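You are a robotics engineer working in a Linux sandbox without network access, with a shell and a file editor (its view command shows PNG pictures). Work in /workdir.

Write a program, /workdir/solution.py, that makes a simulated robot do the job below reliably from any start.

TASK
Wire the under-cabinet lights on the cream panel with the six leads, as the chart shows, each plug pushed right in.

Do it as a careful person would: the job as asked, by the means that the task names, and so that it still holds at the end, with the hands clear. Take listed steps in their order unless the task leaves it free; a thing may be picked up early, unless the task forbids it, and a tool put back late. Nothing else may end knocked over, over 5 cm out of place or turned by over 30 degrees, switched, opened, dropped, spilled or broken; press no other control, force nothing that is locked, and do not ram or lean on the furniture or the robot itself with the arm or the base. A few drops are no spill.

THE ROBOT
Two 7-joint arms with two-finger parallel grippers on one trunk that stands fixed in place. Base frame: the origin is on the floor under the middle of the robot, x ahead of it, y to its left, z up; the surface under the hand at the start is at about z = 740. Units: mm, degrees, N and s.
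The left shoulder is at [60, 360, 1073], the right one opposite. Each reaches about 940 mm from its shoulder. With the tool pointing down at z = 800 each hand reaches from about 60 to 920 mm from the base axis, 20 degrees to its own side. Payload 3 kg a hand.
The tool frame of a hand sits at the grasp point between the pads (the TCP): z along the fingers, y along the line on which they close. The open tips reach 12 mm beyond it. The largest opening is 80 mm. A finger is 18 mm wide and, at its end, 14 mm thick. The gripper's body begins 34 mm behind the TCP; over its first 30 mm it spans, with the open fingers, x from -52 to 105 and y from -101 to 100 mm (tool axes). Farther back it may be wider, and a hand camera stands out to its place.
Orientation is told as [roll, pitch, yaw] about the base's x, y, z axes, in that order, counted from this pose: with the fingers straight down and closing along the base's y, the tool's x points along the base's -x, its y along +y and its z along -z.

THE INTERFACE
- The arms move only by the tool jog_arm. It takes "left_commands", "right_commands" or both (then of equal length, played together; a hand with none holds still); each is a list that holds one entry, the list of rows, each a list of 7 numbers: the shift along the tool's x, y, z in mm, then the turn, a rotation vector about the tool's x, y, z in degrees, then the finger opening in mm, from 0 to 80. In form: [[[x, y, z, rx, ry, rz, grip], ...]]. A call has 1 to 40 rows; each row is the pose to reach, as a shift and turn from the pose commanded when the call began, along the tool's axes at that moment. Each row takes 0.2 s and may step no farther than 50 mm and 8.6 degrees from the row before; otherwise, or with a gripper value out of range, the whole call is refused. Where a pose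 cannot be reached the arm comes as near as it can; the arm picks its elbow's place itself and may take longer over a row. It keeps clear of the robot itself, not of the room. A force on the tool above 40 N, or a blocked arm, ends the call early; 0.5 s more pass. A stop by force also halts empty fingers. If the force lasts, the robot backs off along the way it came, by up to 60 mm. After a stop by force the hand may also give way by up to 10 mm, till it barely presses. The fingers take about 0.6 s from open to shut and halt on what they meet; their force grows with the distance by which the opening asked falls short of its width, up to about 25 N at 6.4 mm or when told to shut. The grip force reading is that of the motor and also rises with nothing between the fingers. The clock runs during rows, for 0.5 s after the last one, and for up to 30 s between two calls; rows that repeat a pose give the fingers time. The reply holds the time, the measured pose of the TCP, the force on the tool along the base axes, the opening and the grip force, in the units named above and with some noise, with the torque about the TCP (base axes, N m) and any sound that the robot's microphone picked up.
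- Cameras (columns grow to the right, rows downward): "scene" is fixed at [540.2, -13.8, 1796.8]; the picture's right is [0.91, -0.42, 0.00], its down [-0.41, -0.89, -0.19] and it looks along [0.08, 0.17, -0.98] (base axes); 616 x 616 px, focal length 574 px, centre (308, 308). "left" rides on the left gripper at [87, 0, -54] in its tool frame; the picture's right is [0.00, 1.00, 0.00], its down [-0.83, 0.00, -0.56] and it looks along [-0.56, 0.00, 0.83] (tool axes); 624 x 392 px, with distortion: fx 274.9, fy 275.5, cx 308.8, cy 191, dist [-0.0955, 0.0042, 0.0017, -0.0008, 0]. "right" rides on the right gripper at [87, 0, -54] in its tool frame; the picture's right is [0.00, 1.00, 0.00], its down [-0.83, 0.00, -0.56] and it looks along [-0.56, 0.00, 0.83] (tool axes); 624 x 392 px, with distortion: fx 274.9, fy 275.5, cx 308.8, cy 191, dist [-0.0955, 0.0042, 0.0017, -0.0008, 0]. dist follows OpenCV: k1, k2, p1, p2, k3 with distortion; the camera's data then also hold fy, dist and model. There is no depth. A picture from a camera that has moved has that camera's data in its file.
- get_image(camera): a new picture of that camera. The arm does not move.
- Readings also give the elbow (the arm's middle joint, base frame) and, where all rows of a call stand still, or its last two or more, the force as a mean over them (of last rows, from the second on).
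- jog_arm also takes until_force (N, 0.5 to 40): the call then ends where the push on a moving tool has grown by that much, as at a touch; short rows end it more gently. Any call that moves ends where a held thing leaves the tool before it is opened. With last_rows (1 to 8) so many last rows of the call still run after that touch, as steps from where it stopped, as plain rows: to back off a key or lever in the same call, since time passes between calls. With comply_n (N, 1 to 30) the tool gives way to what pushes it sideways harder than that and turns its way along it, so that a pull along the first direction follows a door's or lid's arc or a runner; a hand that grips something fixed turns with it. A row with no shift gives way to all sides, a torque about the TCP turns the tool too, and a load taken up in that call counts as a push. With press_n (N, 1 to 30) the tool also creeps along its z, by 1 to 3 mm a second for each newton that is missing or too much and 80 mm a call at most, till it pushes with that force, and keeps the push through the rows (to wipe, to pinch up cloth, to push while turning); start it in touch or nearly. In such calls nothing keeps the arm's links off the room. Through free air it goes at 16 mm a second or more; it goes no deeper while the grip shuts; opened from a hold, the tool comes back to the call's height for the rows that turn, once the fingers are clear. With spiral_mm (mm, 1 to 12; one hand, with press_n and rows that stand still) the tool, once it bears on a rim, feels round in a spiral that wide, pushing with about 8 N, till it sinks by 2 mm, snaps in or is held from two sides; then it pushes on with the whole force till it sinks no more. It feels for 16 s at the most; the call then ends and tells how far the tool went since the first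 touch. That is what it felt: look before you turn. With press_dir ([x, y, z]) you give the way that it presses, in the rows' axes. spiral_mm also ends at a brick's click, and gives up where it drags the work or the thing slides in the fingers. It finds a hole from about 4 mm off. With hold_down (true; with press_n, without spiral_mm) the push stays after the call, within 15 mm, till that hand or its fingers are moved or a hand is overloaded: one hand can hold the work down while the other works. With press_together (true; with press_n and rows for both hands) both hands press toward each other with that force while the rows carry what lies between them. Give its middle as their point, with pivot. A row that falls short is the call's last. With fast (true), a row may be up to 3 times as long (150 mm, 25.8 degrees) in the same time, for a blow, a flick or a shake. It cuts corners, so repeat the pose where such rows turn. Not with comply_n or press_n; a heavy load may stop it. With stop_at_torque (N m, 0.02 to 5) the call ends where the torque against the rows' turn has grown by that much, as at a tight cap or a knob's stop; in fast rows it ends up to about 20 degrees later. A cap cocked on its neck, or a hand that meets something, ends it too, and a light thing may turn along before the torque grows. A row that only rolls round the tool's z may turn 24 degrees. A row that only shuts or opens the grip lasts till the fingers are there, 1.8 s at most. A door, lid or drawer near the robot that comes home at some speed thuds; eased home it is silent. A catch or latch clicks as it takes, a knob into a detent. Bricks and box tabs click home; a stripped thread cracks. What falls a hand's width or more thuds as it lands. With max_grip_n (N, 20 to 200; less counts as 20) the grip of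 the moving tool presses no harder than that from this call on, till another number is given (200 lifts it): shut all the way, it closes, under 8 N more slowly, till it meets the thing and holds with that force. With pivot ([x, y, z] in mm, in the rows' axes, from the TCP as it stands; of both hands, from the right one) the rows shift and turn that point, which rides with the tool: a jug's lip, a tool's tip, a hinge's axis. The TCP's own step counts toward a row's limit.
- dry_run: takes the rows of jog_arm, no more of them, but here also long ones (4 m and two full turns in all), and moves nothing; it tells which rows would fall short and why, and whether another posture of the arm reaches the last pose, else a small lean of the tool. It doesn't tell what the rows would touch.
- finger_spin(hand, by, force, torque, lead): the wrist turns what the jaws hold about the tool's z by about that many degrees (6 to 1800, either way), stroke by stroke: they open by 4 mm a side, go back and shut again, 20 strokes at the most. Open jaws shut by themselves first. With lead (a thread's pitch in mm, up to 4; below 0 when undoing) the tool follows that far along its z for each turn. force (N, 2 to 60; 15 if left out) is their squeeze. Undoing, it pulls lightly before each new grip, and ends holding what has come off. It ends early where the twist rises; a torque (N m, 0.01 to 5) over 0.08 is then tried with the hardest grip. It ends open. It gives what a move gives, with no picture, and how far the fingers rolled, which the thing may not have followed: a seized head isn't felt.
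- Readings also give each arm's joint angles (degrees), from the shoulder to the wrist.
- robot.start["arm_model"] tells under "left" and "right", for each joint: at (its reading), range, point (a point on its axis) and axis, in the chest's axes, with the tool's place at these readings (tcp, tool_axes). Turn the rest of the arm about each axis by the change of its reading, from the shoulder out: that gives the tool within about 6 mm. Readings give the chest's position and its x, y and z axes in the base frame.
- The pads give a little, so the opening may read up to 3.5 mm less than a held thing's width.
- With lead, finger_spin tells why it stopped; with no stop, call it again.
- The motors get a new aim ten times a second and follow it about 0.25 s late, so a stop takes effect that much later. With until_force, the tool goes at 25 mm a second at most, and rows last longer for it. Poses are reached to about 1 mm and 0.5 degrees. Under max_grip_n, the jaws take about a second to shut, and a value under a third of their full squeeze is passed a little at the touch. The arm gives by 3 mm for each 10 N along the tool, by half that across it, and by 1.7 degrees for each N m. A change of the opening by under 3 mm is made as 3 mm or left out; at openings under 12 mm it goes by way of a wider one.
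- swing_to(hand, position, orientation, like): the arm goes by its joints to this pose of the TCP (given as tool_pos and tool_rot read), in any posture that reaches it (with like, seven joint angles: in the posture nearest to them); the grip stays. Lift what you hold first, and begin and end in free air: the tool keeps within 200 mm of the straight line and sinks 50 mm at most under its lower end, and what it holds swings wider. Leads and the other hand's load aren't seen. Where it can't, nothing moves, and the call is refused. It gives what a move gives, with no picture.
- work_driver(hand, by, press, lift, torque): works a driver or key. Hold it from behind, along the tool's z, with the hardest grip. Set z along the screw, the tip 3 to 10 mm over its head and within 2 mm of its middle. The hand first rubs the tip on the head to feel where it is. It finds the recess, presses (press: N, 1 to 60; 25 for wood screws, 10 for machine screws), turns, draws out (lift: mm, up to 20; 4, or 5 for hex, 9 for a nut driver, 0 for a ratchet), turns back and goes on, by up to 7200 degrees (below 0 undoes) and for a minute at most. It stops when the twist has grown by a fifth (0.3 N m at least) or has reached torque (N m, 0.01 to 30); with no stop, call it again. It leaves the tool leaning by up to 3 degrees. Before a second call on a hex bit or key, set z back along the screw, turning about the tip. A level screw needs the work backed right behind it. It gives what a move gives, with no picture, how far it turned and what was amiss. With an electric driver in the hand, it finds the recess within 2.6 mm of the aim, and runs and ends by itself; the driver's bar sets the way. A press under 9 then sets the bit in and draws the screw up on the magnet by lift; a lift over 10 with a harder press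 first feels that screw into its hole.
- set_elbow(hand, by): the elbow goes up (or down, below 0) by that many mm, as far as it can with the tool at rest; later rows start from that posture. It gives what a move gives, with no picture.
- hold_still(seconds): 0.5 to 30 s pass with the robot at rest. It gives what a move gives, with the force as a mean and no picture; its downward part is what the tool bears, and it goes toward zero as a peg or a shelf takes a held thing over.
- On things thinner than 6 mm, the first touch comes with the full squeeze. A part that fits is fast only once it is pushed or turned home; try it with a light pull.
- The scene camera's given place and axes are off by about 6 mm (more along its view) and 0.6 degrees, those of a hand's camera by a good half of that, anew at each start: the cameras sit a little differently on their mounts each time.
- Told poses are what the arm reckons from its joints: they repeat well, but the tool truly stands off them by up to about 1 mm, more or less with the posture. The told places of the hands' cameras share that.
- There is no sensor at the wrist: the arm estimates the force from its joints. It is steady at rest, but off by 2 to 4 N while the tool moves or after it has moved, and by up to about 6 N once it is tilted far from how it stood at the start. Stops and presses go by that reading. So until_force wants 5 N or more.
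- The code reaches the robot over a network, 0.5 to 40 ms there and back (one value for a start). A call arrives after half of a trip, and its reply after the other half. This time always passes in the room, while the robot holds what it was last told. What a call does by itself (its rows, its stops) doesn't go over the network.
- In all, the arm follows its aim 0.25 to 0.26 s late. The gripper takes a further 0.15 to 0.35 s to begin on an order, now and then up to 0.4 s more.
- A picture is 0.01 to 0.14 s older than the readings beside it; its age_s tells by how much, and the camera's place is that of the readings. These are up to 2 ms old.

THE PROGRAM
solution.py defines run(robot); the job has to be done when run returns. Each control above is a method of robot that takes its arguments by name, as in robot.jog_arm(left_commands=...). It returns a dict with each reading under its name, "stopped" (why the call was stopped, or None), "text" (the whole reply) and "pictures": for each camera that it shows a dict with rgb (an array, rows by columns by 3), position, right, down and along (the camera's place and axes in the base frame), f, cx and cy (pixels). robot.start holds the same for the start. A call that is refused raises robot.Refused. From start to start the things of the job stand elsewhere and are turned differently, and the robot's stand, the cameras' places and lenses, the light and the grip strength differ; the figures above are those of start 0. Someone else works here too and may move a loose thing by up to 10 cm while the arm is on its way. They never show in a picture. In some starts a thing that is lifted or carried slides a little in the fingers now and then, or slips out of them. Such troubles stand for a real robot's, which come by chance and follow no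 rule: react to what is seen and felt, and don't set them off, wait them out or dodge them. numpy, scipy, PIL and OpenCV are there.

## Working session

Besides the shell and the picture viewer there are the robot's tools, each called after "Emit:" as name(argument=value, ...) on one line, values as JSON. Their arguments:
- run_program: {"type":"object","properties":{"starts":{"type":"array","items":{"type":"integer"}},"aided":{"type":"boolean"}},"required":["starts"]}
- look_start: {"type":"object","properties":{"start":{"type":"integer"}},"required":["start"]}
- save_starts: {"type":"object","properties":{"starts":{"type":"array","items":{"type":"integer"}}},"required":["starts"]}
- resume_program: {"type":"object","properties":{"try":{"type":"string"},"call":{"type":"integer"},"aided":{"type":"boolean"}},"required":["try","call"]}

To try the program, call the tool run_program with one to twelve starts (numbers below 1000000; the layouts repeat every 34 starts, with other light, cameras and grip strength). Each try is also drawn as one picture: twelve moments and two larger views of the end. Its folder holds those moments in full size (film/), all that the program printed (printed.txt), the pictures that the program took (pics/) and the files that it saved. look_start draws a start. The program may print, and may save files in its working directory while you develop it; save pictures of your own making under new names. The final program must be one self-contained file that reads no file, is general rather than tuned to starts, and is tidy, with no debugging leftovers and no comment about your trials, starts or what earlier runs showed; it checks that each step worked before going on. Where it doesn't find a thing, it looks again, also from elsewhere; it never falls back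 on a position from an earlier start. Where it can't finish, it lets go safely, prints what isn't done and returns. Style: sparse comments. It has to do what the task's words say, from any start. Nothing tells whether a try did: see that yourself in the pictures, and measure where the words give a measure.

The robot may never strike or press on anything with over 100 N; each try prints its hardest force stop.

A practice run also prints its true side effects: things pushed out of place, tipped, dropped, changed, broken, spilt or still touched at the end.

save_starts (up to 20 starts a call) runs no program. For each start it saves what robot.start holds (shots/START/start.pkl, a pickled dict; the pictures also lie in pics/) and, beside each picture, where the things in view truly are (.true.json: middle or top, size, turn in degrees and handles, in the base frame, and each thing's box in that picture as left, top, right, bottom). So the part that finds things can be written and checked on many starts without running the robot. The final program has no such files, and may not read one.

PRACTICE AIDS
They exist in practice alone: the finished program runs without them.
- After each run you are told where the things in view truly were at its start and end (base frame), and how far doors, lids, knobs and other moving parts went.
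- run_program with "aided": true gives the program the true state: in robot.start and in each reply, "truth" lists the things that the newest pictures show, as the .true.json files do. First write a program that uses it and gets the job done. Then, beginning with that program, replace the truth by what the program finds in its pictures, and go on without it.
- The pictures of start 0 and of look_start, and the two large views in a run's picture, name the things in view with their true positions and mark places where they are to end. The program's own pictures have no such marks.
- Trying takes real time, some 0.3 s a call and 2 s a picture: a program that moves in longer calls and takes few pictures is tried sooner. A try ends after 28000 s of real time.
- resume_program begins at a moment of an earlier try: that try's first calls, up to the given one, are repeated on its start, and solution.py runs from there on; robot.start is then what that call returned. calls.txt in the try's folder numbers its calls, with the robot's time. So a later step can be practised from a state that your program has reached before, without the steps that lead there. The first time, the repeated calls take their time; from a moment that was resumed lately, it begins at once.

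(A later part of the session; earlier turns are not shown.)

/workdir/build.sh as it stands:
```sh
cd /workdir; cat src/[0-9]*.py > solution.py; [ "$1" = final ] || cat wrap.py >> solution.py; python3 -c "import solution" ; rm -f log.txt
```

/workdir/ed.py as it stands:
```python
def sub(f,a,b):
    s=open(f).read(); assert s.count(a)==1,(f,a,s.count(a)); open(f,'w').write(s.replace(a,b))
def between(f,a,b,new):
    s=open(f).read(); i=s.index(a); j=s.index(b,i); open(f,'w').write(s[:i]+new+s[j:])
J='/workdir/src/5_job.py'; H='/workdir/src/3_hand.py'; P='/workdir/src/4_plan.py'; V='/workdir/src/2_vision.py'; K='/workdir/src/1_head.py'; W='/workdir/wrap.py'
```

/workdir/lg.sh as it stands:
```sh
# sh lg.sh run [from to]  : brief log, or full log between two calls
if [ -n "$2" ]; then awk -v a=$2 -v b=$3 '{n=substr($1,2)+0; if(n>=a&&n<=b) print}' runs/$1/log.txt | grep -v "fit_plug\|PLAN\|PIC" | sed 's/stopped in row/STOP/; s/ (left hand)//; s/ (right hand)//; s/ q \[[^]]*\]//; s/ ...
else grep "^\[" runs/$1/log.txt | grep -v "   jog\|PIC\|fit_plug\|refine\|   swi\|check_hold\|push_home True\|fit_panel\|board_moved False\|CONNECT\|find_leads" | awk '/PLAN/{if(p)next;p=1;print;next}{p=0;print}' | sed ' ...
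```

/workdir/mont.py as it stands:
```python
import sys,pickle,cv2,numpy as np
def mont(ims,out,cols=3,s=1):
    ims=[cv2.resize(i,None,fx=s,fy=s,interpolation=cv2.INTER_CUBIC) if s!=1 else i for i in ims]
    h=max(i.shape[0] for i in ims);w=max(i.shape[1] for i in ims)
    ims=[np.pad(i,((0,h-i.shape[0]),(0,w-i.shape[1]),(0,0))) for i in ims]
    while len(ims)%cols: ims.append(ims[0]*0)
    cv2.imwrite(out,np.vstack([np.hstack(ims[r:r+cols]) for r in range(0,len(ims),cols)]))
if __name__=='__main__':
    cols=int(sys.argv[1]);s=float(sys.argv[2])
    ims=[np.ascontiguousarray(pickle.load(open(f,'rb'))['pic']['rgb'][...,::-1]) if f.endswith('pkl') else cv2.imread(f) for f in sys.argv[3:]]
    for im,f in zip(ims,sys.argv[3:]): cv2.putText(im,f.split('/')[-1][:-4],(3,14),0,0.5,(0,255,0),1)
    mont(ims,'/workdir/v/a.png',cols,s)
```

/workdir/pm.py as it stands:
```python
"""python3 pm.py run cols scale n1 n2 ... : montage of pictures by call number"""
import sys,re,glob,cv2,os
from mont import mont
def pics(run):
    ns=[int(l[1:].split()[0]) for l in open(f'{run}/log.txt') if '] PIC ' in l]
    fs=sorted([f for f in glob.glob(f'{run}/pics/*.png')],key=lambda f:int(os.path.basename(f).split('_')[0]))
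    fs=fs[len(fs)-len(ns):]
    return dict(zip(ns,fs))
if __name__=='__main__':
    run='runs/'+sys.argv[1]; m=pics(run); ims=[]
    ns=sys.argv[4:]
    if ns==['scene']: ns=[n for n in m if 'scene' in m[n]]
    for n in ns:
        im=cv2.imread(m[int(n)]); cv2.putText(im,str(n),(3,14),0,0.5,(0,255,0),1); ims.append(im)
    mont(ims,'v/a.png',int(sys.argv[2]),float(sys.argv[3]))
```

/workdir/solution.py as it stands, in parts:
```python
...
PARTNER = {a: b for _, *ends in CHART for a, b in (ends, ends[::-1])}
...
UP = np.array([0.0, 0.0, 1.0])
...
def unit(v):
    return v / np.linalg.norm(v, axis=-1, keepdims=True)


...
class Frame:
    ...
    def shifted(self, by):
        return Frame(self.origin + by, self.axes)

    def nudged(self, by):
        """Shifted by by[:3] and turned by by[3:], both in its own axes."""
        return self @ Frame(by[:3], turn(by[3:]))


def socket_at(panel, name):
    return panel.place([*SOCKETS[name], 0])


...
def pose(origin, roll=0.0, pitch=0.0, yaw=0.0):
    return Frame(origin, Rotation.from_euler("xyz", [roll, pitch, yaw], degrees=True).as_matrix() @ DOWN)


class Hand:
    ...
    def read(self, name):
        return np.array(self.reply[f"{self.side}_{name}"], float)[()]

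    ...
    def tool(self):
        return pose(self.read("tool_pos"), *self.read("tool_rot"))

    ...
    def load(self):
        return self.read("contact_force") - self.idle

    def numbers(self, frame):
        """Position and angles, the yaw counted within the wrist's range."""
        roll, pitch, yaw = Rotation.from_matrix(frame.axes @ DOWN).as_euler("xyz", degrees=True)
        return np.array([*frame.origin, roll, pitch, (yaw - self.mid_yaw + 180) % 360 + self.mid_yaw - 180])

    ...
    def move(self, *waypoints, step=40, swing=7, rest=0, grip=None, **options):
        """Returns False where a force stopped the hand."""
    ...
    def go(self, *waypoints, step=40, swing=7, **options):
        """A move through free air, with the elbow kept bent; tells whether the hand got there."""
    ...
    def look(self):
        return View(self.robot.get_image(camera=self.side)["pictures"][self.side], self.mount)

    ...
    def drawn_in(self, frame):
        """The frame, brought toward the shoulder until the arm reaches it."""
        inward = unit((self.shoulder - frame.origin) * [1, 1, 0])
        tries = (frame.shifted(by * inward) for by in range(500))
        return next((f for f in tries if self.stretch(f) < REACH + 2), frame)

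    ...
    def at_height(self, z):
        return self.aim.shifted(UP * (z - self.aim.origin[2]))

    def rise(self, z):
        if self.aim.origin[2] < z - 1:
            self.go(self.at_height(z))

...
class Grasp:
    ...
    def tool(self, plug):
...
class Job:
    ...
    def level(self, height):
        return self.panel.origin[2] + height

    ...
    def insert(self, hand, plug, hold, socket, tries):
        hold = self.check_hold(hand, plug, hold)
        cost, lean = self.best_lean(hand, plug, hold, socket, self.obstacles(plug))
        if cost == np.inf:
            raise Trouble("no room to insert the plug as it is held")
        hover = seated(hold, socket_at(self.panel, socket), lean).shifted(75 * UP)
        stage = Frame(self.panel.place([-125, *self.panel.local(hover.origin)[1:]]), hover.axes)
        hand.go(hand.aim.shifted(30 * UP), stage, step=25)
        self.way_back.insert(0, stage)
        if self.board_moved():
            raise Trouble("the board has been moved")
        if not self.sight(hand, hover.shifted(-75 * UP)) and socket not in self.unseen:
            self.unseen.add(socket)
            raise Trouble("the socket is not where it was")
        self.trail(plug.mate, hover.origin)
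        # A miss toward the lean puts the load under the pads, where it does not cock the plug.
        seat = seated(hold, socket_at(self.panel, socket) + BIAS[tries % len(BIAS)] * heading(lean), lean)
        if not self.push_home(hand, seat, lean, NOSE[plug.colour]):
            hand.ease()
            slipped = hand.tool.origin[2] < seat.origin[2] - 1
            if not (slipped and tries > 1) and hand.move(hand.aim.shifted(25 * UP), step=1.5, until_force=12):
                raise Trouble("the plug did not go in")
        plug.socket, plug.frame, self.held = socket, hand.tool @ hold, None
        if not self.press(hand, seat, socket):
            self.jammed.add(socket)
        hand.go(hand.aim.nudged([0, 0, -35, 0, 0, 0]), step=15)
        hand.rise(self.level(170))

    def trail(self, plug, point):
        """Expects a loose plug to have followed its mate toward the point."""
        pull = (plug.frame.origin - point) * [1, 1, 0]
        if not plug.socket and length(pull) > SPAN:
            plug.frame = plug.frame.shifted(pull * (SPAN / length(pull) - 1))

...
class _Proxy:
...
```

```bash
cd /workdir && cat runs/034_start117/printed.txt | head; grep -n "TROUBLE\|DROP\|CONNECT\|drag\|fit_panel" runs/034_start117/log.txt | cut -c1-120 | head -50; echo; sh lg.sh 038_start121 255 302 | grep -v "refine\|fit_plug" | cut -c1-140 | tail -32
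```

```text
BRASS PUCK: dropped
BLACK PUCK: the plug is out of reach
BLACK PUCK: the plug is out of reach
BLACK PUCK: dropped
BLACK PUCK: the fingers met something on the way down
BLACK PUCK: the fingers met something on the way down
FAILED BLACK PUCK
13:[12 20s] fit_panel [815.3 133.7 778.9] 0.01 [1.43, -1.94, 2.24, -0.01, 0.25, 0.04] 25  (1.5)
26:[24 42s] fit_panel [817.4 135.7 779.3] -0.12 [-1.18, -0.44, -4.04, 0.01, 0.02, 0.16] 13  (0.7)
36:[32 55s] ==== CONNECT SPLITTER C
72:[48 76s] fit_panel [815.9 133.7 778.9] -0.24 [1.43, -1.94, 2.24, -0.01, 0.25, 0.04] 5 ['SPLITTER B', 'SPLITTER C', 'B
99:[70 112s] ==== CONNECT SPLITTER B
135:[86 132s] fit_panel [815.1 133.6 778.6] -0.23 [1.43, -1.94, 2.24, -0.01, 0.25, 0.04] 3 ['SPLITTER B', 'SPLITTER A', 
162:[108 172s] ==== CONNECT BRASS PUCK
227:[141 218s] DROP 0.35 [732.6 -66.6 876.4]
229:[142 218s] TROUBLE dropped
323:[187 278s] fit_panel [815.1 133.6 779.3] -0.23 [-1.18, -0.44, -4.04, 0.01, 0.02, 0.16] 0 [] (0.1)
341:[200 298s] ==== CONNECT BLACK PUCK
457:[257 379s] TROUBLE the plug is out of reach
479:[264 386s] TROUBLE the plug is out of reach
548:[297 431s] DROP 0.81 [ 734.1 -132.   874.5]
550:[298 431s] TROUBLE dropped
593:[314 447s] TROUBLE the fingers met something on the way down
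616:[324 459s] TROUBLE the fingers met something on the way down

[272 372s] jog l 4 [801.0, 20.2, 805.7] [-1.1, -51.4, 0.8] F [2.3, 2.1, 26.8] o 15.1 
[273 373s] jog l 3 [800.2, 20.4, 805.4] [-1.3, -51.6, 0.9] F [2.6, 1.5, 30.2] o 15.1 
[274 374s] jog l 2 [799.0, 20.6, 804.1] [-1.3, -51.6, 0.9] F [2.5, 0.8, 30.4] o 15.2 
[275 375s] jog l 2 [798.7, 20.6, 803.7] [-1.4, -51.7, 0.9] F [2.3, 0.3, 32.6] o 15.2 
[276 377s] jog l 9 [803.8, 19.8, 804.1] [-0.3, -47.0, 0.1] F [-4.2, 2.2, 12.5] o 15.1 
[277 378s] jog l 4 [803.6, 19.9, 804.0] [-0.7, -47.5, 0.3] F [-0.4, 0.9, 18.7] o 15.1 
[278 380s] jog l 4 [803.5, 20.0, 804.0] [-0.9, -47.9, 0.4] F [0.4, 0.3, 24.8] o 15.1 
[279 381s] jog l 3 [803.4, 20.0, 803.9] [-0.9, -48.1, 0.5] F [-0.3, 1.1, 27.9] o 15.1 
[280 382s] jog l 3 [803.3, 20.1, 803.9] [-1.0, -48.3, 0.5] F [1.7, 1.1, 31.2] o 15.1 
[281 384s] jog l 8 [799.7, 20.6, 803.3] [-0.8, -51.1, 0.6] F [6.2, 0.6, 9.9] o 15.1 
[282 385s] jog l 4 [799.2, 20.7, 803.3] [-0.9, -51.5, 0.7] F [6.6, 1.9, 16.3] o 15.1 
[283 387s] jog l 4 [798.9, 20.8, 803.3] [-1.0, -51.8, 0.8] F [5.1, 3.3, 22.9] o 15.1 
[284 388s] jog l 3 [798.5, 20.9, 803.2] [-1.3, -52.1, 0.9] F [6.3, 2.6, 26.7] o 15.2 
[285 389s] jog l 3 [798.3, 21.0, 802.9] [-1.4, -52.2, 1.0] F [6.2, 1.4, 27.9] o 15.2 
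[286 390s] jog l 3 [797.7, 20.8, 802.8] [-1.5, -52.3, 1.0] F [4.8, 2.0, 31.1] o 15.2 
[287 393s] jog l 11 [807.4, 20.1, 802.2] [0.0, -44.4, 0.1] F [-3.8, 3.0, 11.1] o 15.1 
[288 394s] jog l 4 [807.3, 20.1, 802.2] [-0.2, -44.9, 0.3] F [-0.7, 2.4, 16.6] o 15.1 
[289 395s] jog l 4 [807.1, 20.2, 802.1] [-0.5, -45.3, 0.4] F [0.6, 1.4, 22.0] o 15.1 
[290 397s] jog l 4 [807.0, 20.2, 802.1] [-0.6, -45.6, 0.5] F [2.3, 1.5, 26.4] o 15.1 
[291 398s] jog l 3 [807.1, 20.3, 801.9] [-0.7, -45.7, 0.5] F [2.2, 2.1, 29.4] o 15.1 
[292 399s] jog l 3 [807.1, 20.4, 801.8] [-0.9, -45.8, 0.6] F [3.6, 0.0, 30.2] o 15.1 
[293 400s] jog l 2 [807.3, 20.4, 800.3] [-0.9, -45.9, 0.6] F [5.4, -0.4, 30.9] o 15.2 
[294 401s] jog l 2 [807.2, 20.5, 800.2] [-1.0, -46.0, 0.6] F [6.9, -1.0, 31.2] o 15.2 
[295 402s] jog l 1 [806.8, 20.7, 800.2] [-1.3, -46.2, 0.9] F [2.5, -0.7, 6.1] o 15.2 
[295 402s] push_home False off [4.6 3.2 1.2] (0.2)
[296 406s] jog l 17 {'until_force': 12} [806.9, 21.9, 822.0] [-1.1, -45.9, 0.9] F [1.5, 1.5, 1.0] o 15.2 
[296 406s] TROUBLE the plug did not go in
[298 410s] jog l 20 [673.7, 43.0, 857.9] [-0.3, -16.8, -68.3] F [0.6, -1.8, 1.3] o 15.2 
[299 414s] jog l 19 [645.3, 90.2, 832.2] [-0.1, 39.4, 173.1] F [1.2, 1.2, 1.8] o 15.2 
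[300 416s] jog l 3 [646.2, 89.7, 793.1] [0.1, 40.2, 172.8] F [1.6, 0.8, 1.5] o 15.2 
[301 418s] jog l 11 {'until_force': 9} [646.5, 89.2, 764.7] [0.1, 40.2, 172.8] F [0.9, 0.8, 6.3] o 15.2 
[302 420s] jog l 2 [646.4, 89.3, 764.7] [0.1, 40.2, 172.8] F [1.4, 0.2, 1.6] o 27.2 
```

```bash
cd /workdir && python3 - <<'E'
from ed import *
sub(J,'''        hand.go(hand.aim.nudged([0, 0, -35, 0, 0, 0]), step=15)
        hand.rise(self.level(170))
''','''        self.withdraw(hand)

    def withdraw(self, hand):
        """Draws the fingers back and up; if they hook a cord, they go down again and leave farther out."""
        start = hand.aim.nudged([0, 0, -35, 0, 0, 0])
        out = -unit(start.axes[:, 2] * [1, 1, 0])
        for low in (start.shifted(by * out) for by in (0, 50, 100)):
            hand.go(low, step=15)
            if hand.move(hand.drawn_in(hand.at_height(self.level(175))), until_force=7):
                return
            hand.go(low, step=15)
''')
E
sh build.sh && cat >> solution.py <<'E'

def run(robot):
    r = _Proxy(robot)
    if "arm_model" not in robot.start: robot.start["arm_model"] = pickle.loads(MODEL)
    job = Job(r); job.panel = Frame([815, 185, 779], np.eye(3)); h = job.left; h.grip = 22
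    _mv = h.jog
    def jog(*a, **k):
        _mv(*a, **k); print(h.tool.origin, h.read("contact_force"), (h.reply["stopped"] or "")[:40]); h.look()
    h.jog = jog
    job.withdraw(h); h.go(pose([620, 200, 1000])); r.get_image(camera="scene")
E
python3 - <<'E'
import pickle,glob
s=pickle.load(open(sorted(glob.glob('/workdir/shots/*/start.pkl'))[0],'rb'))
open('/workdir/solution.py','a').write("MODEL = %r\n" % pickle.dumps(s["arm_model"]))
E
python3 -c "import solution"; sed -n 674,678p runs/038_start123/calls.txt
```

```text
674 1033.4 s jog_arm
675 1035.5 s jog_arm
676 1036.8 s jog_arm
677 1038.0 s jog_arm
678 1039.1 s jog_arm
```

Emit:
resume_program(try="038_start123", call=676)

```text
start 123: the program ran to its end; ended at 1057 s after 21 calls; force stops 0; side effects: lights lead red0 is still touched; picture: runs/039_start123/film.png
truly, at the start (base frame, mm): red supply lead middle [570.0, 395.0, 749.0]; red supply plug middle [570.0, 561.0, 754.0], turned -75.0 degrees; red supply plug middle [570.0, 229.0, 754.0], turned -52.0 degrees; red supply lead middle [622.0, 395.0, 749.0]; red supply plug middle [622.0, 561.0, 754.0], turned -75.0 degrees; red supply plug middle [622.0, 229.0, 754.0], turned -53.0 degrees; grey sensor lead middle [674.0, 395.0, 749.0]; grey sensor plug middle [674.0, 563.0, 754.0], turned -79.0 degrees; grey sensor plug middle [674.0, 227.0, 754.0], turned -57.0 degrees; white lamp lead middle [570.0, -35.0, 749.0]; white lamp plug middle [570.0, 130.0, 754.0], turned -71.0 degrees; white lamp plug middle [570.0, -200.0, 754.0], turned -59.0 degrees; white lamp lead middle [622.0, -35.0, 749.0]; white lamp plug middle [622.0, 130.0, 754.0], turned -71.0 degrees; white lamp plug middle [622.0, -200.0, 754.0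], turned -59.0 degrees; white lamp lead middle [674.0, -35.0, 749.0]
truly, at the end (base frame, mm): red supply lead middle [619.0, 249.0, 952.0]; red supply plug middle [607.0, 326.0, 877.0], turned -120.0 degrees; red supply plug middle [632.0, 240.0, 865.0], turned -73.0 degrees; red supply lead middle [690.0, 91.0, 880.0]; red supply plug middle [684.0, 76.0, 841.0], turned 16.0 degrees; red supply plug middle [658.0, 159.0, 853.0], turned -88.0 degrees; grey sensor lead middle [528.0, 263.0, 749.0]; grey sensor plug middle [475.0, 422.0, 754.0], turned -152.0 degrees; grey sensor plug middle [576.0, 103.0, 754.0], turned 10.0 degrees; white lamp lead middle [641.0, -10.0, 818.0]; white lamp plug middle [695.0, 38.0, 837.0], turned -73.0 degrees; white lamp plug middle [570.0, 73.0, 752.0], turned -168.0 degrees; white lamp lead middle [729.0, -78.0, 906.0]; white lamp plug middle [707.0, 1.0, 832.0], turned -73.0 degrees; white lamp plug middle [737.0, -105.0, 817.0], turned -72.0 degrees; white lamp lead middle [719.0, -136.0, 893.0]
[785.5 359.1 842.1] [ 0.5  2.2 -1.6] 
[786.5 358.4 927. ] [ 3.7  1.  -2.9] stopped in row 3 (left hand): the force 
[785.4 359.6 843.6] [ 0.3 -0.3  0.4] 
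[734.7 358.9 842.3] [2.3 1.8 0.2] 
[737.  358.9 896.4] [ 4.5  0.1 -3.6] stopped in row 2 (left hand): the force 
[735.1 360.3 843.6] [-0.4  0.  -1. ] 
[686.7 360.5 842.5] [ 7.1  0.  -0.3] 
[686.8 360.6 874.8] [ 1.5  0.5 -1.4] stopped in row 2 (left hand): the force 
[683.7 362.7 842.2] [ 0.6 -0.1 -1. ] 
[619.8 200.4 998. ] [ 1.6  4.3 -8.4]
```

```bash
cd /workdir && python3 pm.py 039_start123 3 0.75 2 4 6 8 10 12 14 16 18
```

```text
(no output)
```

View /workdir/v/a.png

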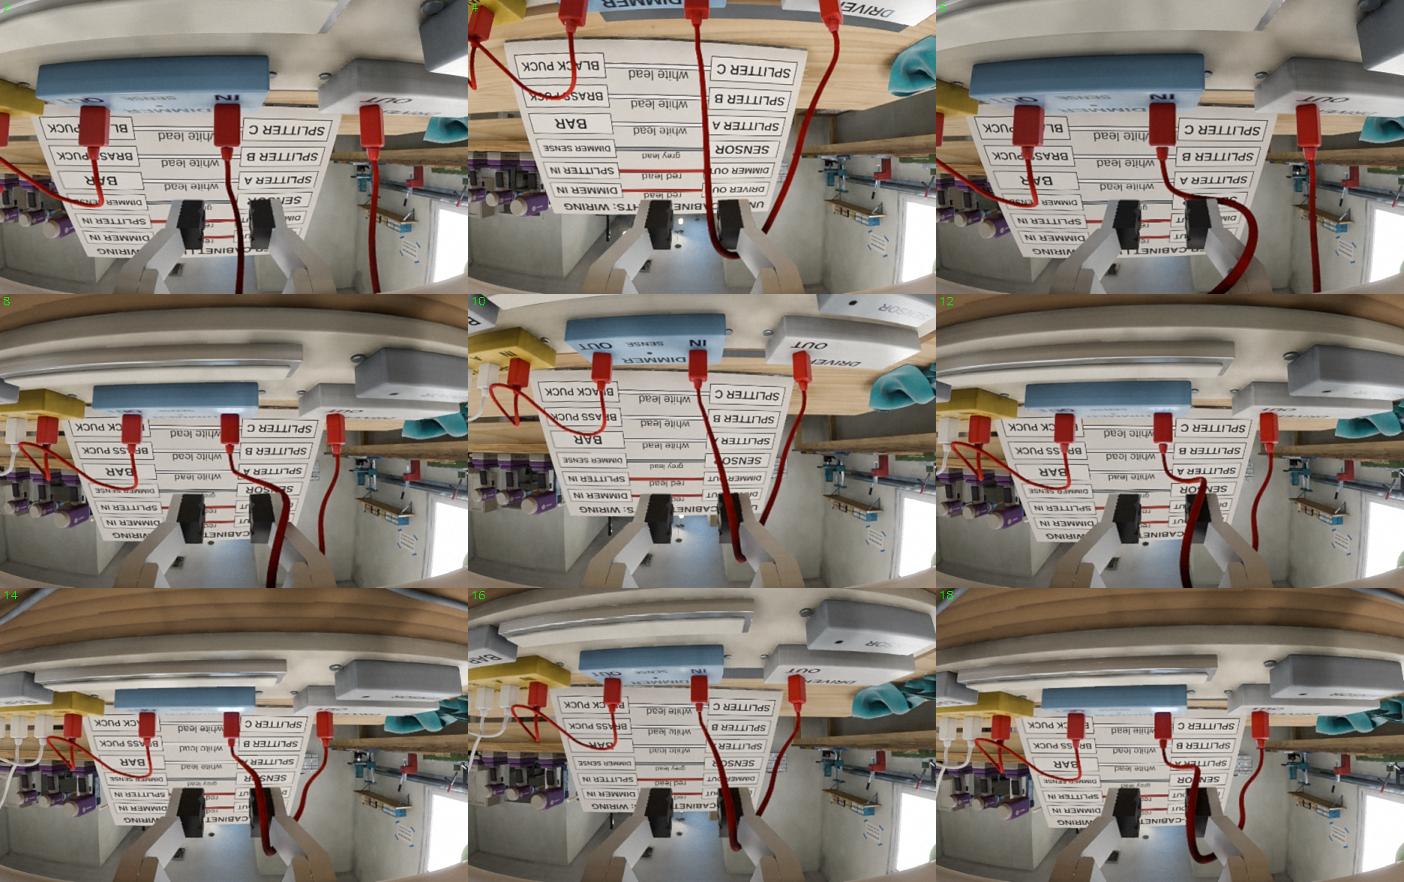

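```bash
cd /workdir && sed -n '/^def run(robot):$/,$p' solution.py | tail -11 > wtest.py && head -3 wtest.py | cut -c1-80 && python3 - <<'E'
from ed import *
between(J,'    def withdraw(','    def trail(','''    def withdraw(self, hand):
        """Draws the fingers back and up; if they hook a cord, they go down again and turn upright to shed it."""
        low = hand.aim.nudged([0, 0, -35, 0, 0, 0])
        hand.go(low, step=15)
        for by in (15, 50, -15, 30):
            if hand.move(hand.drawn_in(hand.at_height(self.level(175))), until_force=7):
                return
            upright = pose(low.origin - by * unit(low.axes[:, 2] * [1, 1, 0]), yaw=hand.numbers(low)[5])
            hand.go(hand.at_height(low.origin[2]), upright, step=15, rest=3)

''')
E
sh build.sh && cat wtest.py >> solution.py && python3 -c "import solution"
```

```text
def run(robot):
    r = _Proxy(robot)
```

Emit:
resume_program(try="038_start123", call=676)

```text
start 123: the program ran to its end; ended at 1069 s after 21 calls; force stops 0; side effects: none; picture: runs/040_start123/film.png
truly, at the start (base frame, mm): red supply lead middle [570.0, 395.0, 749.0]; red supply plug middle [570.0, 561.0, 754.0], turned -75.0 degrees; red supply plug middle [570.0, 229.0, 754.0], turned -52.0 degrees; red supply lead middle [622.0, 395.0, 749.0]; red supply plug middle [622.0, 561.0, 754.0], turned -75.0 degrees; red supply plug middle [622.0, 229.0, 754.0], turned -53.0 degrees; grey sensor lead middle [674.0, 395.0, 749.0]; grey sensor plug middle [674.0, 563.0, 754.0], turned -79.0 degrees; grey sensor plug middle [674.0, 227.0, 754.0], turned -57.0 degrees; white lamp lead middle [570.0, -35.0, 749.0]; white lamp plug middle [570.0, 130.0, 754.0], turned -71.0 degrees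; white lamp plug middle [570.0, -200.0, 754.0], turned -59.0 degrees; white lamp lead middle [622.0, -35.0, 749.0]; white lamp plug middle [622.0, 130.0, 754.0], turned -71.0 degrees; white lamp plug middle [622.0, -200.0, 754.0], turned -59.0 degrees; white lamp lead middle [674.0, -35.0, 749.0]
truly, at the end (base frame, mm): red supply lead middle [771.0, 390.0, 849.0]; red supply plug middle [812.0, 449.0, 791.0], turned -135.0 degrees; red supply plug middle [812.0, 357.0, 791.0], turned -90.0 degrees; red supply lead middle [824.0, 201.0, 827.0]; red supply plug middle [813.0, 184.0, 790.0], turned -1.0 degrees; red supply plug middle [813.0, 271.0, 790.0], turned -105.0 degrees; grey sensor lead middle [672.0, 392.0, 749.0]; grey sensor plug middle [672.0, 560.0, 754.0], turned 129.0 degrees; grey sensor plug middle [672.0, 223.0, 754.0], turned 48.0 degrees; white lamp lead middle [757.0, 84.0, 792.0]; white lamp plug middle [813.0, 144.0, 791.0], turned -89.0 degrees; white lamp plug middle [649.0, 140.0, 752.0], turned -143.0 degrees; white lamp lead middle [811.0, 33.0, 876.0]; white lamp plug middle [813.0, 105.0, 791.0], turned -90.0 degrees; white lamp plug middle [811.0, -6.0, 791.0], turned -89.0 degrees; white lamp lead middle [784.0, -20.0, 870.0]
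[785.4 359.3 842.2] [ 1.2  2.6 -1.2] 
[786.2 358.9 927.4] [ 3.6  1.2 -3.7] stopped in row 3 (left hand): the force 
[770.5 358.9 843.3] [3.3 0.2 1.1] 
[770.9 358.1 909.1] [ 1.5 -1.2 -1.4] stopped in row 3 (left hand): the force 
[735.  360.3 843.5] [4.  0.  0.3] 
[736.3 360.1 889.1] [ 5.4 -0.1  0. ] stopped in row 2 (left hand): the force 
[799.9 359.5 843.8] [0.9 0.4 1.6] 
[799.3 360.3 936.9] [ 2.   1.7 -1.6] stopped in row 3 (left hand): the force 
[755.2 360.2 842.7] [0.8 2.1 0.5] 
[619.9 200.6 999.6] [ 2.   0.9 -0.4]
```

```bash
cd /workdir && python3 pm.py 040_start123 3 0.75 4 6 8 10 12 14 16 18 20
```

```text
(no output)
```

View /workdir/v/a.png

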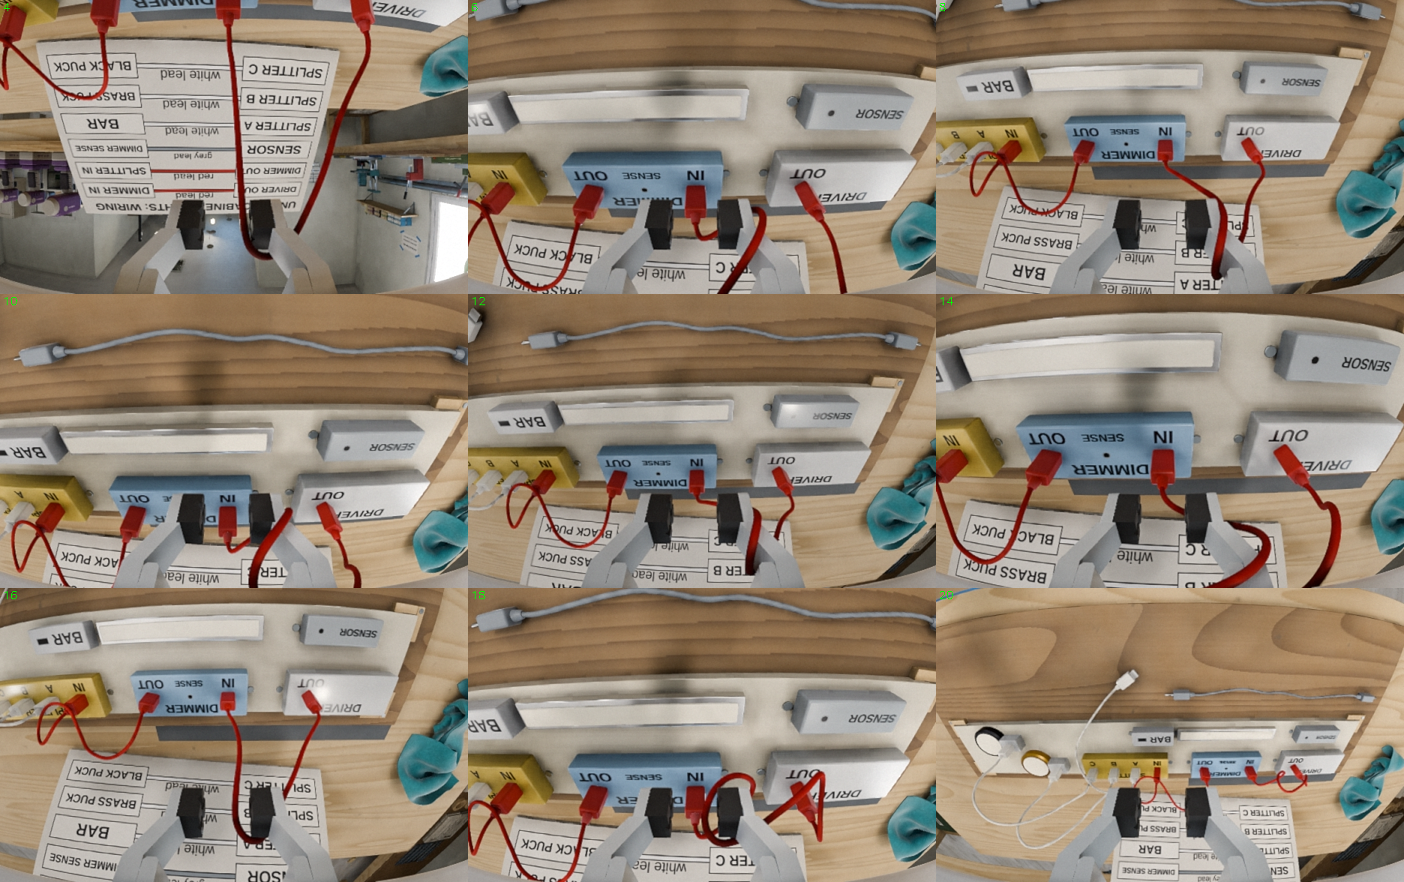

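```bash
cd /workdir && python3 - <<'E'
from ed import *
between(J,'    def withdraw(','    def trail(','''    def withdraw(self, hand, socket):
        """Draws the fingers back and up. A cord that hooks on one is given slack and pulled inward, off the pad's ledge."""
        low = hand.aim.nudged([0, 0, -35, 0, 0, 0])
        along = unit(socket_at(self.panel, PARTNER[socket]) - socket_at(self.panel, socket))
        hand.go(low, step=15)
        for by in (70, 0, 110, 35, 70, 0):
            if hand.move(hand.drawn_in(hand.at_height(self.level(175))), until_force=7):
                return
            upright = pose(low.origin + by * along + 15 * UP, yaw=hand.numbers(low)[5])
            hand.go(hand.at_height(upright.origin[2]), upright, step=15, grip=80, rest=3)

''')
sub(J,'self.withdraw(hand)','self.withdraw(hand, socket)')
sub('wtest.py','job.withdraw(h)','job.withdraw(h, "DIMMER IN")')
E
sh build.sh && cat wtest.py >> solution.py && python3 -c "import solution"
```

```text
(no output)
```

Emit:
resume_program(try="038_start123", call=676)

```text
start 123: the program ran to its end; ended at 1053 s after 11 calls; force stops 0; side effects: none; picture: runs/041_start123/film.png
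truly, at the start (base frame, mm): red supply lead middle [570.0, 395.0, 749.0]; red supply plug middle [570.0, 561.0, 754.0], turned -75.0 degrees; red supply plug middle [570.0, 229.0, 754.0], turned -52.0 degrees; red supply lead middle [622.0, 395.0, 749.0]; red supply plug middle [622.0, 561.0, 754.0], turned -75.0 degrees; red supply plug middle [622.0, 229.0, 754.0], turned -53.0 degrees; grey sensor lead middle [674.0, 395.0, 749.0]; grey sensor plug middle [674.0, 563.0, 754.0], turned -79.0 degrees; grey sensor plug middle [674.0, 227.0, 754.0], turned -57.0 degrees; white lamp lead middle [570.0, -35.0, 749.0]; white lamp plug middle [570.0, 130.0, 754.0], turned -71.0 degrees; white lamp plug middle [570.0, -200.0, 754.0], turned -59.0 degrees; white lamp lead middle [622.0, -35.0, 749.0]; white lamp plug middle [622.0, 130.0, 754.0], turned -71.0 degrees; white lamp plug middle [622.0, -200.0, 754.0], turned -59.0 degrees; white lamp lead middle [674.0, -35.0, 749.0]
truly, at the end (base frame, mm): red supply lead middle [782.0, 399.0, 869.0]; red supply plug middle [814.0, 450.0, 790.0], turned -135.0 degrees; red supply plug middle [814.0, 358.0, 791.0], turned -90.0 degrees; red supply lead middle [825.0, 203.0, 827.0]; red supply plug middle [815.0, 185.0, 790.0], turned -1.0 degrees; red supply plug middle [814.0, 272.0, 790.0], turned -105.0 degrees; grey sensor lead middle [673.0, 392.0, 749.0]; grey sensor plug middle [674.0, 560.0, 754.0], turned 54.0 degrees; grey sensor plug middle [673.0, 223.0, 754.0], turned 55.0 degrees; white lamp lead middle [759.0, 85.0, 791.0]; white lamp plug middle [815.0, 145.0, 791.0], turned -89.0 degrees; white lamp plug middle [650.0, 141.0, 752.0], turned -143.0 degrees; white lamp lead middle [813.0, 34.0,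 876.0]; white lamp plug middle [815.0, 106.0, 791.0], turned -90.0 degrees; white lamp plug middle [813.0, -5.0, 791.0], turned -89.0 degrees; white lamp lead middle [786.0, -19.0, 870.0]
[785.5 359.1 842.1] [ 0.5  2.2 -1.6] 
[786.5 358.4 927. ] [ 3.7  1.  -2.9] stopped in row 3 (left hand): the force 
[785.4 429.2 858.8] [0.9 0.5 0.3] 
[785.1 428.7 954.5] [ 0.5  1.7 -0.5] 
[ 618.9  201.3 1001.3] [ 0.9 -0.1 -0.8]
```

```bash
cd /workdir && sh lg.sh 038_start123 358 386 | grep -v "refine\|fit_plug" | cut -c1-150; python3 - <<'E'
import pickle, numpy as np
ev = pickle.load(open("/workdir/runs/038_start123/ev.pkl", "rb"))
last=None
for e in ev:
    if e[0]=="pic" and e[4] and 350<e[1]<700:
        w=[t["centre"] for t in e[4] if t["name"]=="white lamp plug" and t["centre"][0]<790 and 100<t["centre"][1]<330]
        if w and w!=last: print(e[1], e[2], w); last=w
E
```

```text
[358 528s] jog l 20 [676.0, 143.0, 872.0] [-0.1, -24.8, -68.4] F [-0.8, 2.4, 1.0] o 10.9 
[359 530s] jog l 4 [691.0, 172.5, 879.8] [0.0, -41.1, -90.5] F [0.7, 1.8, 1.4] o 10.9 
[360 530s] board_moved False [812. 188. 779.] 0.00 (0.2)
[361 531s] jog l 5 [744.6, 172.1, 879.1] [0.1, -40.7, -90.2] F [0.5, 1.7, 0.3] o 10.9 
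[363 533s] jog l 4 [745.9, 172.3, 845.1] [0.1, -40.7, -90.2] F [1.7, 1.8, 2.9] o 10.9 
[364 533s] fit_panel [814.9 183.9 778.9] -0.32 [3.25, 3.22, 0.35, -0.11, -0.09, 0.3] 4 ['SPLITTER IN', 'BAR', 'SPLITTER IN', 'BAR'] (0.4)
[365 534s] jog l 4 [745.2, 174.6, 821.9] [-0.3, -41.0, -90.0] F [1.1, 2.1, 1.8] o 10.9 
[366 537s] jog l 14 {'until_force': 7} [745.1, 175.3, 813.0] [-0.3, -41.0, -90.0] F [-0.4, 1.6, 1.7] o 10.9 STOP 9: the force on the tool changed by a
[367 554s] jog l 5 {'press_n': 15, 'spiral_mm': 4} [747.4, 179.8, 807.5] [-0.6, -40.9, -89.6] F [-4.6, 7.3, 8.7] o 10.9 [2.1, 4.6, -5.4]
[368 555s] jog l 3 [746.0, 179.7, 807.3] [-0.1, -41.0, -89.7] F [1.1, 1.6, 3.9] o 10.9 
[369 556s] jog l 3 [746.1, 178.5, 808.3] [0.2, -38.8, -90.2] F [-1.1, 4.4, 8.6] o 10.9 
[370 557s] jog l 4 [746.0, 178.6, 808.2] [0.4, -38.9, -90.6] F [0.3, 4.2, 14.2] o 10.9 
[371 559s] jog l 4 [745.6, 180.6, 807.4] [0.6, -39.1, -90.7] F [-0.2, 7.2, 21.4] o 10.9 
[372 560s] jog l 4 [745.5, 183.4, 805.2] [0.7, -39.1, -90.7] F [-0.8, 11.0, 22.6] o 10.9 
[373 561s] jog l 3 [745.1, 186.8, 802.2] [0.8, -39.0, -90.5] F [1.3, 12.6, 19.3] o 10.9 
[374 563s] jog l 5 [746.9, 182.5, 804.9] [0.0, -37.9, -90.2] F [-5.2, 13.6, 18.9] o 10.9 
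[375 564s] jog l 4 [746.2, 183.9, 803.3] [0.3, -38.2, -90.2] F [-2.8, 10.3, 19.0] o 10.9 
[376 566s] jog l 5 [746.2, 185.9, 800.7] [0.0, -41.8, -90.3] F [-2.4, 5.8, 7.7] o 10.9 
[377 566s] jog l 1 [746.1, 185.9, 800.7] [0.0, -41.7, -90.2] F [0.2, 3.3, 4.3] o 10.9 
[377 566s] push_home False off [ 1.1 11.2 -3.9] (0.1)
[378 568s] jog l 2 [745.3, 185.2, 799.7] [0.0, -41.7, -90.2] F [-0.1, 1.2, 2.4] o 21.8 
[379 570s] jog l 9 [745.0, 162.2, 825.8] [0.0, -41.3, -90.4] F [0.1, 2.8, 2.4] o 21.8 
[380 571s] jog l 3 [746.2, 162.2, 826.1] [-0.1, -40.6, -90.4] F [-1.3, 1.9, 1.1] o 7.8 
[381 573s] jog l 9 {'until_force': 8} [746.4, 162.5, 815.5] [-0.1, -40.6, -90.4] F [0.2, 2.3, 1.5] o 7.8 
[381 573s] HEIGHT [ 0.4 0.2 -4.4] [0.2 2.3 1.5] 7.8 
[382 574s] jog l 3 [746.6, 162.4, 818.4] [-0.1, -40.5, -90.4] F [0.5, 1.0, 2.2] o 7.8 
[383 576s] jog l 2 [746.6, 162.4, 818.5] [-0.6, -40.2, -90.1] F [-1.3, 1.6, 2.3] o 21.8 
[383 576s] press False (0.0)
[384 577s] jog l 3 [747.1, 184.4, 844.8] [-0.6, -40.2, -90.1] F [-1.4, 0.5, 2.1] o 21.8 
[385 578s] jog l 3 [746.4, 185.0, 949.7] [-0.6, -40.1, -90.0] F [0.7, 2.1, 1.5] o 21.8 
[385 578s] DONE BAR lean/side/z [13.3 -1. -3.7] real 1043
[385 578s] ==== CONNECT SPLITTER IN
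[386 579s] jog l 2 [746.6, 184.9, 990.3] [-0.6, -40.2, -90.0] F [0.1, 3.2, 4.1] o 21.8 
360 scene [[691.0, 153.0, 866.0]]
362 left [[745.0, 153.0, 866.0]]
364 left [[746.0, 153.0, 832.0]]
392 scene [[658.0, 154.0, 752.0]]
446 left [[650.0, 141.0, 752.0]]
```

```bash
cd /workdir && sh lg.sh 038_start123 340 358 | grep -v "fit_plug" | cut -c1-150; python3 pm.py 038_start123 3 0.9 357 362 364; grep -n "\[357 " runs/038_start123/log.txt | cut -c1-170
```

```text
[340 503s] jog l 2 [602.8, 5.1, 796.6] [0.2, 0.3, 20.5] F [2.6, 1.3, 1.4] o 11.2 
[341 504s] jog l 2 [602.9, 5.1, 791.9] [0.1, 0.3, 20.4] F [1.7, -0.2, 0.8] o 11.2 
[342 506s] jog l 11 {'until_force': 9} [602.5, 4.9, 764.8] [0.1, 0.3, 20.4] F [2.2, 1.4, 1.4] o 11.2 STOP 11: the force on the tool changed by as much
[343 508s] jog l 2 [602.5, 4.9, 764.8] [0.1, 0.3, 20.4] F [2.3, 1.1, 1.0] o 23.1 
[344 509s] jog l 4 [602.8, 5.7, 918.4] [0.1, 0.3, 20.4] F [0.2, -0.6, 0.3] o 23.1 
[345 510s] jog l 1 [603.7, 5.1, 920.2] [0.1, 0.3, 20.4] F [0.7, 2.3, 1.5] o 23.1 
[346 512s] jog l 9 [545.2, -12.3, 931.1] [-0.3, -6.9, -33.4] F [2.4, 0.5, 1.1] o 30.3 
[348 514s] jog l 4 [643.1, 31.0, 910.8] [-0.1, 6.2, -33.5] F [0.6, 1.3, 0.6] o 30.3 
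[350 514s] board_moved False [812. 188. 779.] 0.00 (0.3)
[350 514s] refine white [601.7 3.1 754. ] yaw -160.8 el 0.0 roll -0.0 q 1.06 (0.1)
[350 514s] refine white [602. 3. 753.6] yaw -159.7 el -2.8 roll 106.8 q 0.75 (0.1)
[350 514s] locate left [601.7 3.1 754. ] yaw -160.8 el 0.0 roll -0.0 (0.8)
[351 518s] jog l 15 [611.2, 8.6, 809.5] [0.0, 49.1, 31.2] F [2.3, 1.4, 2.5] o 33.3 
[352 518s] refine white [601.3 4.1 756.9] yaw -160.7 el -0.6 roll 1.6 q 0.89 (0.1)
[353 519s] jog l 3 [610.5, 9.8, 782.5] [0.1, 48.6, 31.3] F [2.0, 1.0, 5.1] o 26.2 
[354 521s] jog l 5 {'until_force': 10} [610.8, 9.8, 767.9] [0.1, 48.5, 31.3] F [0.4, 2.3, 4.0] o 26.2 
[355 522s] jog l 2 [610.9, 9.8, 768.0] [0.1, 48.5, 31.3] F [0.5, 1.5, 4.4] o 11.2 
[356 523s] jog l 4 [610.7, 9.8, 807.7] [0.1, 48.5, 31.3] F [2.7, 2.1, 1.9] o 10.9 
[356 523s] INSERT BAR lean 90 1.5
[357 523s] check_hold [-0.9 0. 15.7] ang 40.9 -> [ 1.4 -0.2 -0. ] (0.1)
[358 528s] jog l 20 [676.0, 143.0, 872.0] [-0.1, -24.8, -68.4] F [-0.8, 2.4, 1.0] o 10.9 
585:[357 523s] PIC left
586:[357 523s] fit_plug [357] white [600.1   3.1 792.6] yaw -147.7 el -7.0 roll 180.0 q 1.04 (0.1)
587:[357 523s] check_hold [-0.9  0.  15.7] ang 40.9 -> [ 1.4 -0.2 -0. ] (0.1)
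```

View /workdir/v/a.png

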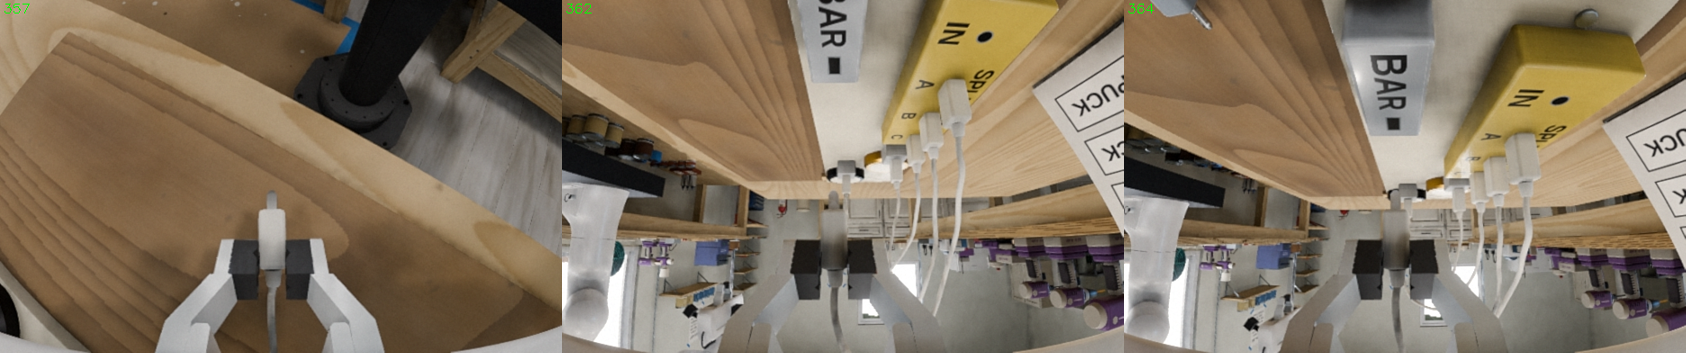

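```bash
cd /workdir && grep -n "^\[\(12\|13\|14\|15\|16\|17\|28\|29\|30\|31\) .*fit_panel\|^\[\(47\|306\|352\|510\|577\) .*\(fit_plug\|refine\)" runs/038_start123/log.txt | cut -c1-150; grep -m2 fit_panel runs/038_start123/log.txt; cat cal.py | head -40; python3 - <<'E'
import pickle, numpy as np
ev = pickle.load(open("/workdir/runs/038_start123/ev.pkl", "rb"))
for e in ev:
    if e[0]=="pic" and e[4] and e[1] in (347,349,352):
        print(e[1], [(t["centre"],t["tilt"]) for t in e[4] if t["name"]=="white lamp plug" and t["centre"][0]<700])
E
python3 pm.py 038_start123 3 0.9 347 349 352 47 306 510
```

```text
18:[16 24s] fit_panel [814.8 183.8 778.6] -0.05 [3.25, 3.22, 0.35, -0.11, -0.09, 0.3] 19  (2.1)
33:[29 47s] fit_panel [817.3 186.6 778.9] -0.33 [-0.94, -0.95, 4.79, 0.55, 0.23, -0.22] 14  (1.2)
72:[47 72s] fit_plug [42, 44, 47] white [673.9 129.  754.3] yaw 90.0 el -1.5 roll -0.9 q 0.27 (0.1)
73:[47 72s] fit_plug [42, 44, 47] white [673.9 129.  753.6] yaw 90.2 el 0.0 roll -0.0 q 0.10 (0.1)
74:[47 72s] refine white [673.9 129.  754.3] yaw 90.0 el -1.5 roll -0.9 q 0.27 (0.1)
492:[306 457s] fit_plug [301, 303, 306] white [638.9 -47.9 754.8] yaw -153.9 el -0.4 roll 0.8 q 0.02 (0.1)
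493:[306 457s] fit_plug [301, 303, 306] white [639.2 -47.9 754. ] yaw -154.6 el 0.0 roll -0.0 q 0.22 (0.1)
494:[306 457s] refine white [638.9 -47.9 754.8] yaw -153.9 el -0.4 roll 0.8 q 0.02 (0.1)
578:[352 518s] fit_plug [347, 349, 352] white [601.3   4.1 756.9] yaw -160.7 el -0.6 roll 1.6 q 0.89 (0.1)
579:[352 518s] refine white [601.3   4.1 756.9] yaw -160.7 el -0.6 roll 1.6 q 0.89 (0.1)
884:[510 770s] fit_plug [504, 506, 510] red [914.7 435.8 755.5] yaw 54.5 el -29.1 roll 100.7 q 0.28 (0.1)
885:[510 770s] refine red [914.7 435.8 755.5] yaw 54.5 el -29.1 roll 100.7 q 0.28 (0.1)
1029:[577 888s] fit_plug [572, 574, 577] red [647.2 421.  756.3] yaw 121.0 el 5.4 roll 33.3 q 0.00 (0.1)
1030:[577 888s] fit_plug [572, 574, 577] red [647.6 421.2 754.6] yaw 119.9 el 0.0 roll -0.0 q 0.03 (0.1)
1031:[577 888s] refine red [647.2 421.  756.3] yaw 121.0 el 5.4 roll 33.3 q 0.00 (0.1)
[16 24s] fit_panel [814.8 183.8 778.6] -0.05 [3.25, 3.22, 0.35, -0.11, -0.09, 0.3] 19  (2.1)
[29 47s] fit_panel [817.3 186.6 778.9] -0.33 [-0.94, -0.95, 4.79, 0.55, 0.23, -0.22] 14  (1.2)
import pickle,sys,glob,json
exec(''.join(open(f).read() for f in sorted(glob.glob('src/[0-9]*.py'))))
from PIL import Image
from pm import pics
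from multiprocessing import Pool
np.set_printoptions(suppress=True,precision=1,linewidth=200)
def load(f):
    j=json.load(open(f[:-4]+'.json')); j['rgb']=np.array(Image.open(f).convert('RGB')); return j
def one(run):
    m=pics(run); out=[]
    for e in [e for e in pickle.load(open(run+'/ev.pkl','rb')) if e[0]=='panel' and len(e[1])>3 and np.any(e[3])][:2]:
        truth=np.array([815,135 if e[2][0][1]<160 else 185,779]); row=[]
        for zs in (5,0.5,0.2,0.1):
            views=[View(load(m[n])) for n in e[1]]
            p,mount,seen=fit_panel(views,Frame(truth+[3,-3,0],turn(UP*.5)),np.zeros(6),(11,7,4,2),[10,10,zs,2],[3,3,6,.4,.4,.4])
            res=[length(v.project(socket_at(p,s))-uv) for v in views for s in SOCKETS if (uv:=find_hole(v,p,s,2)) is not None]
            row.append([*(p.origin-truth),np.sqrt(np.mean(np.square(res)))])
        out.append(row)
    return run,out
if __name__=='__main__':
    runs=sorted(glob.glob('runs/03[135]*'))
    with Pool(4) as P: R=P.map(one,runs)
    A=np.array([r for _,o in R for r in o]); print(np.round(np.sqrt((A**2).mean(0)),2).tolist()); print(np.abs(A).max(0))
    for run,o in R:
        for r in o:
            if abs(r[0][2])>1.2: print(run,np.round(r,2).tolist())
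347 [([601.0, 4.0, 754.0], 90)]
349 [([601.0, 4.0, 754.0], 90)]
352 [([601.0, 4.0, 754.0], 90)]
```

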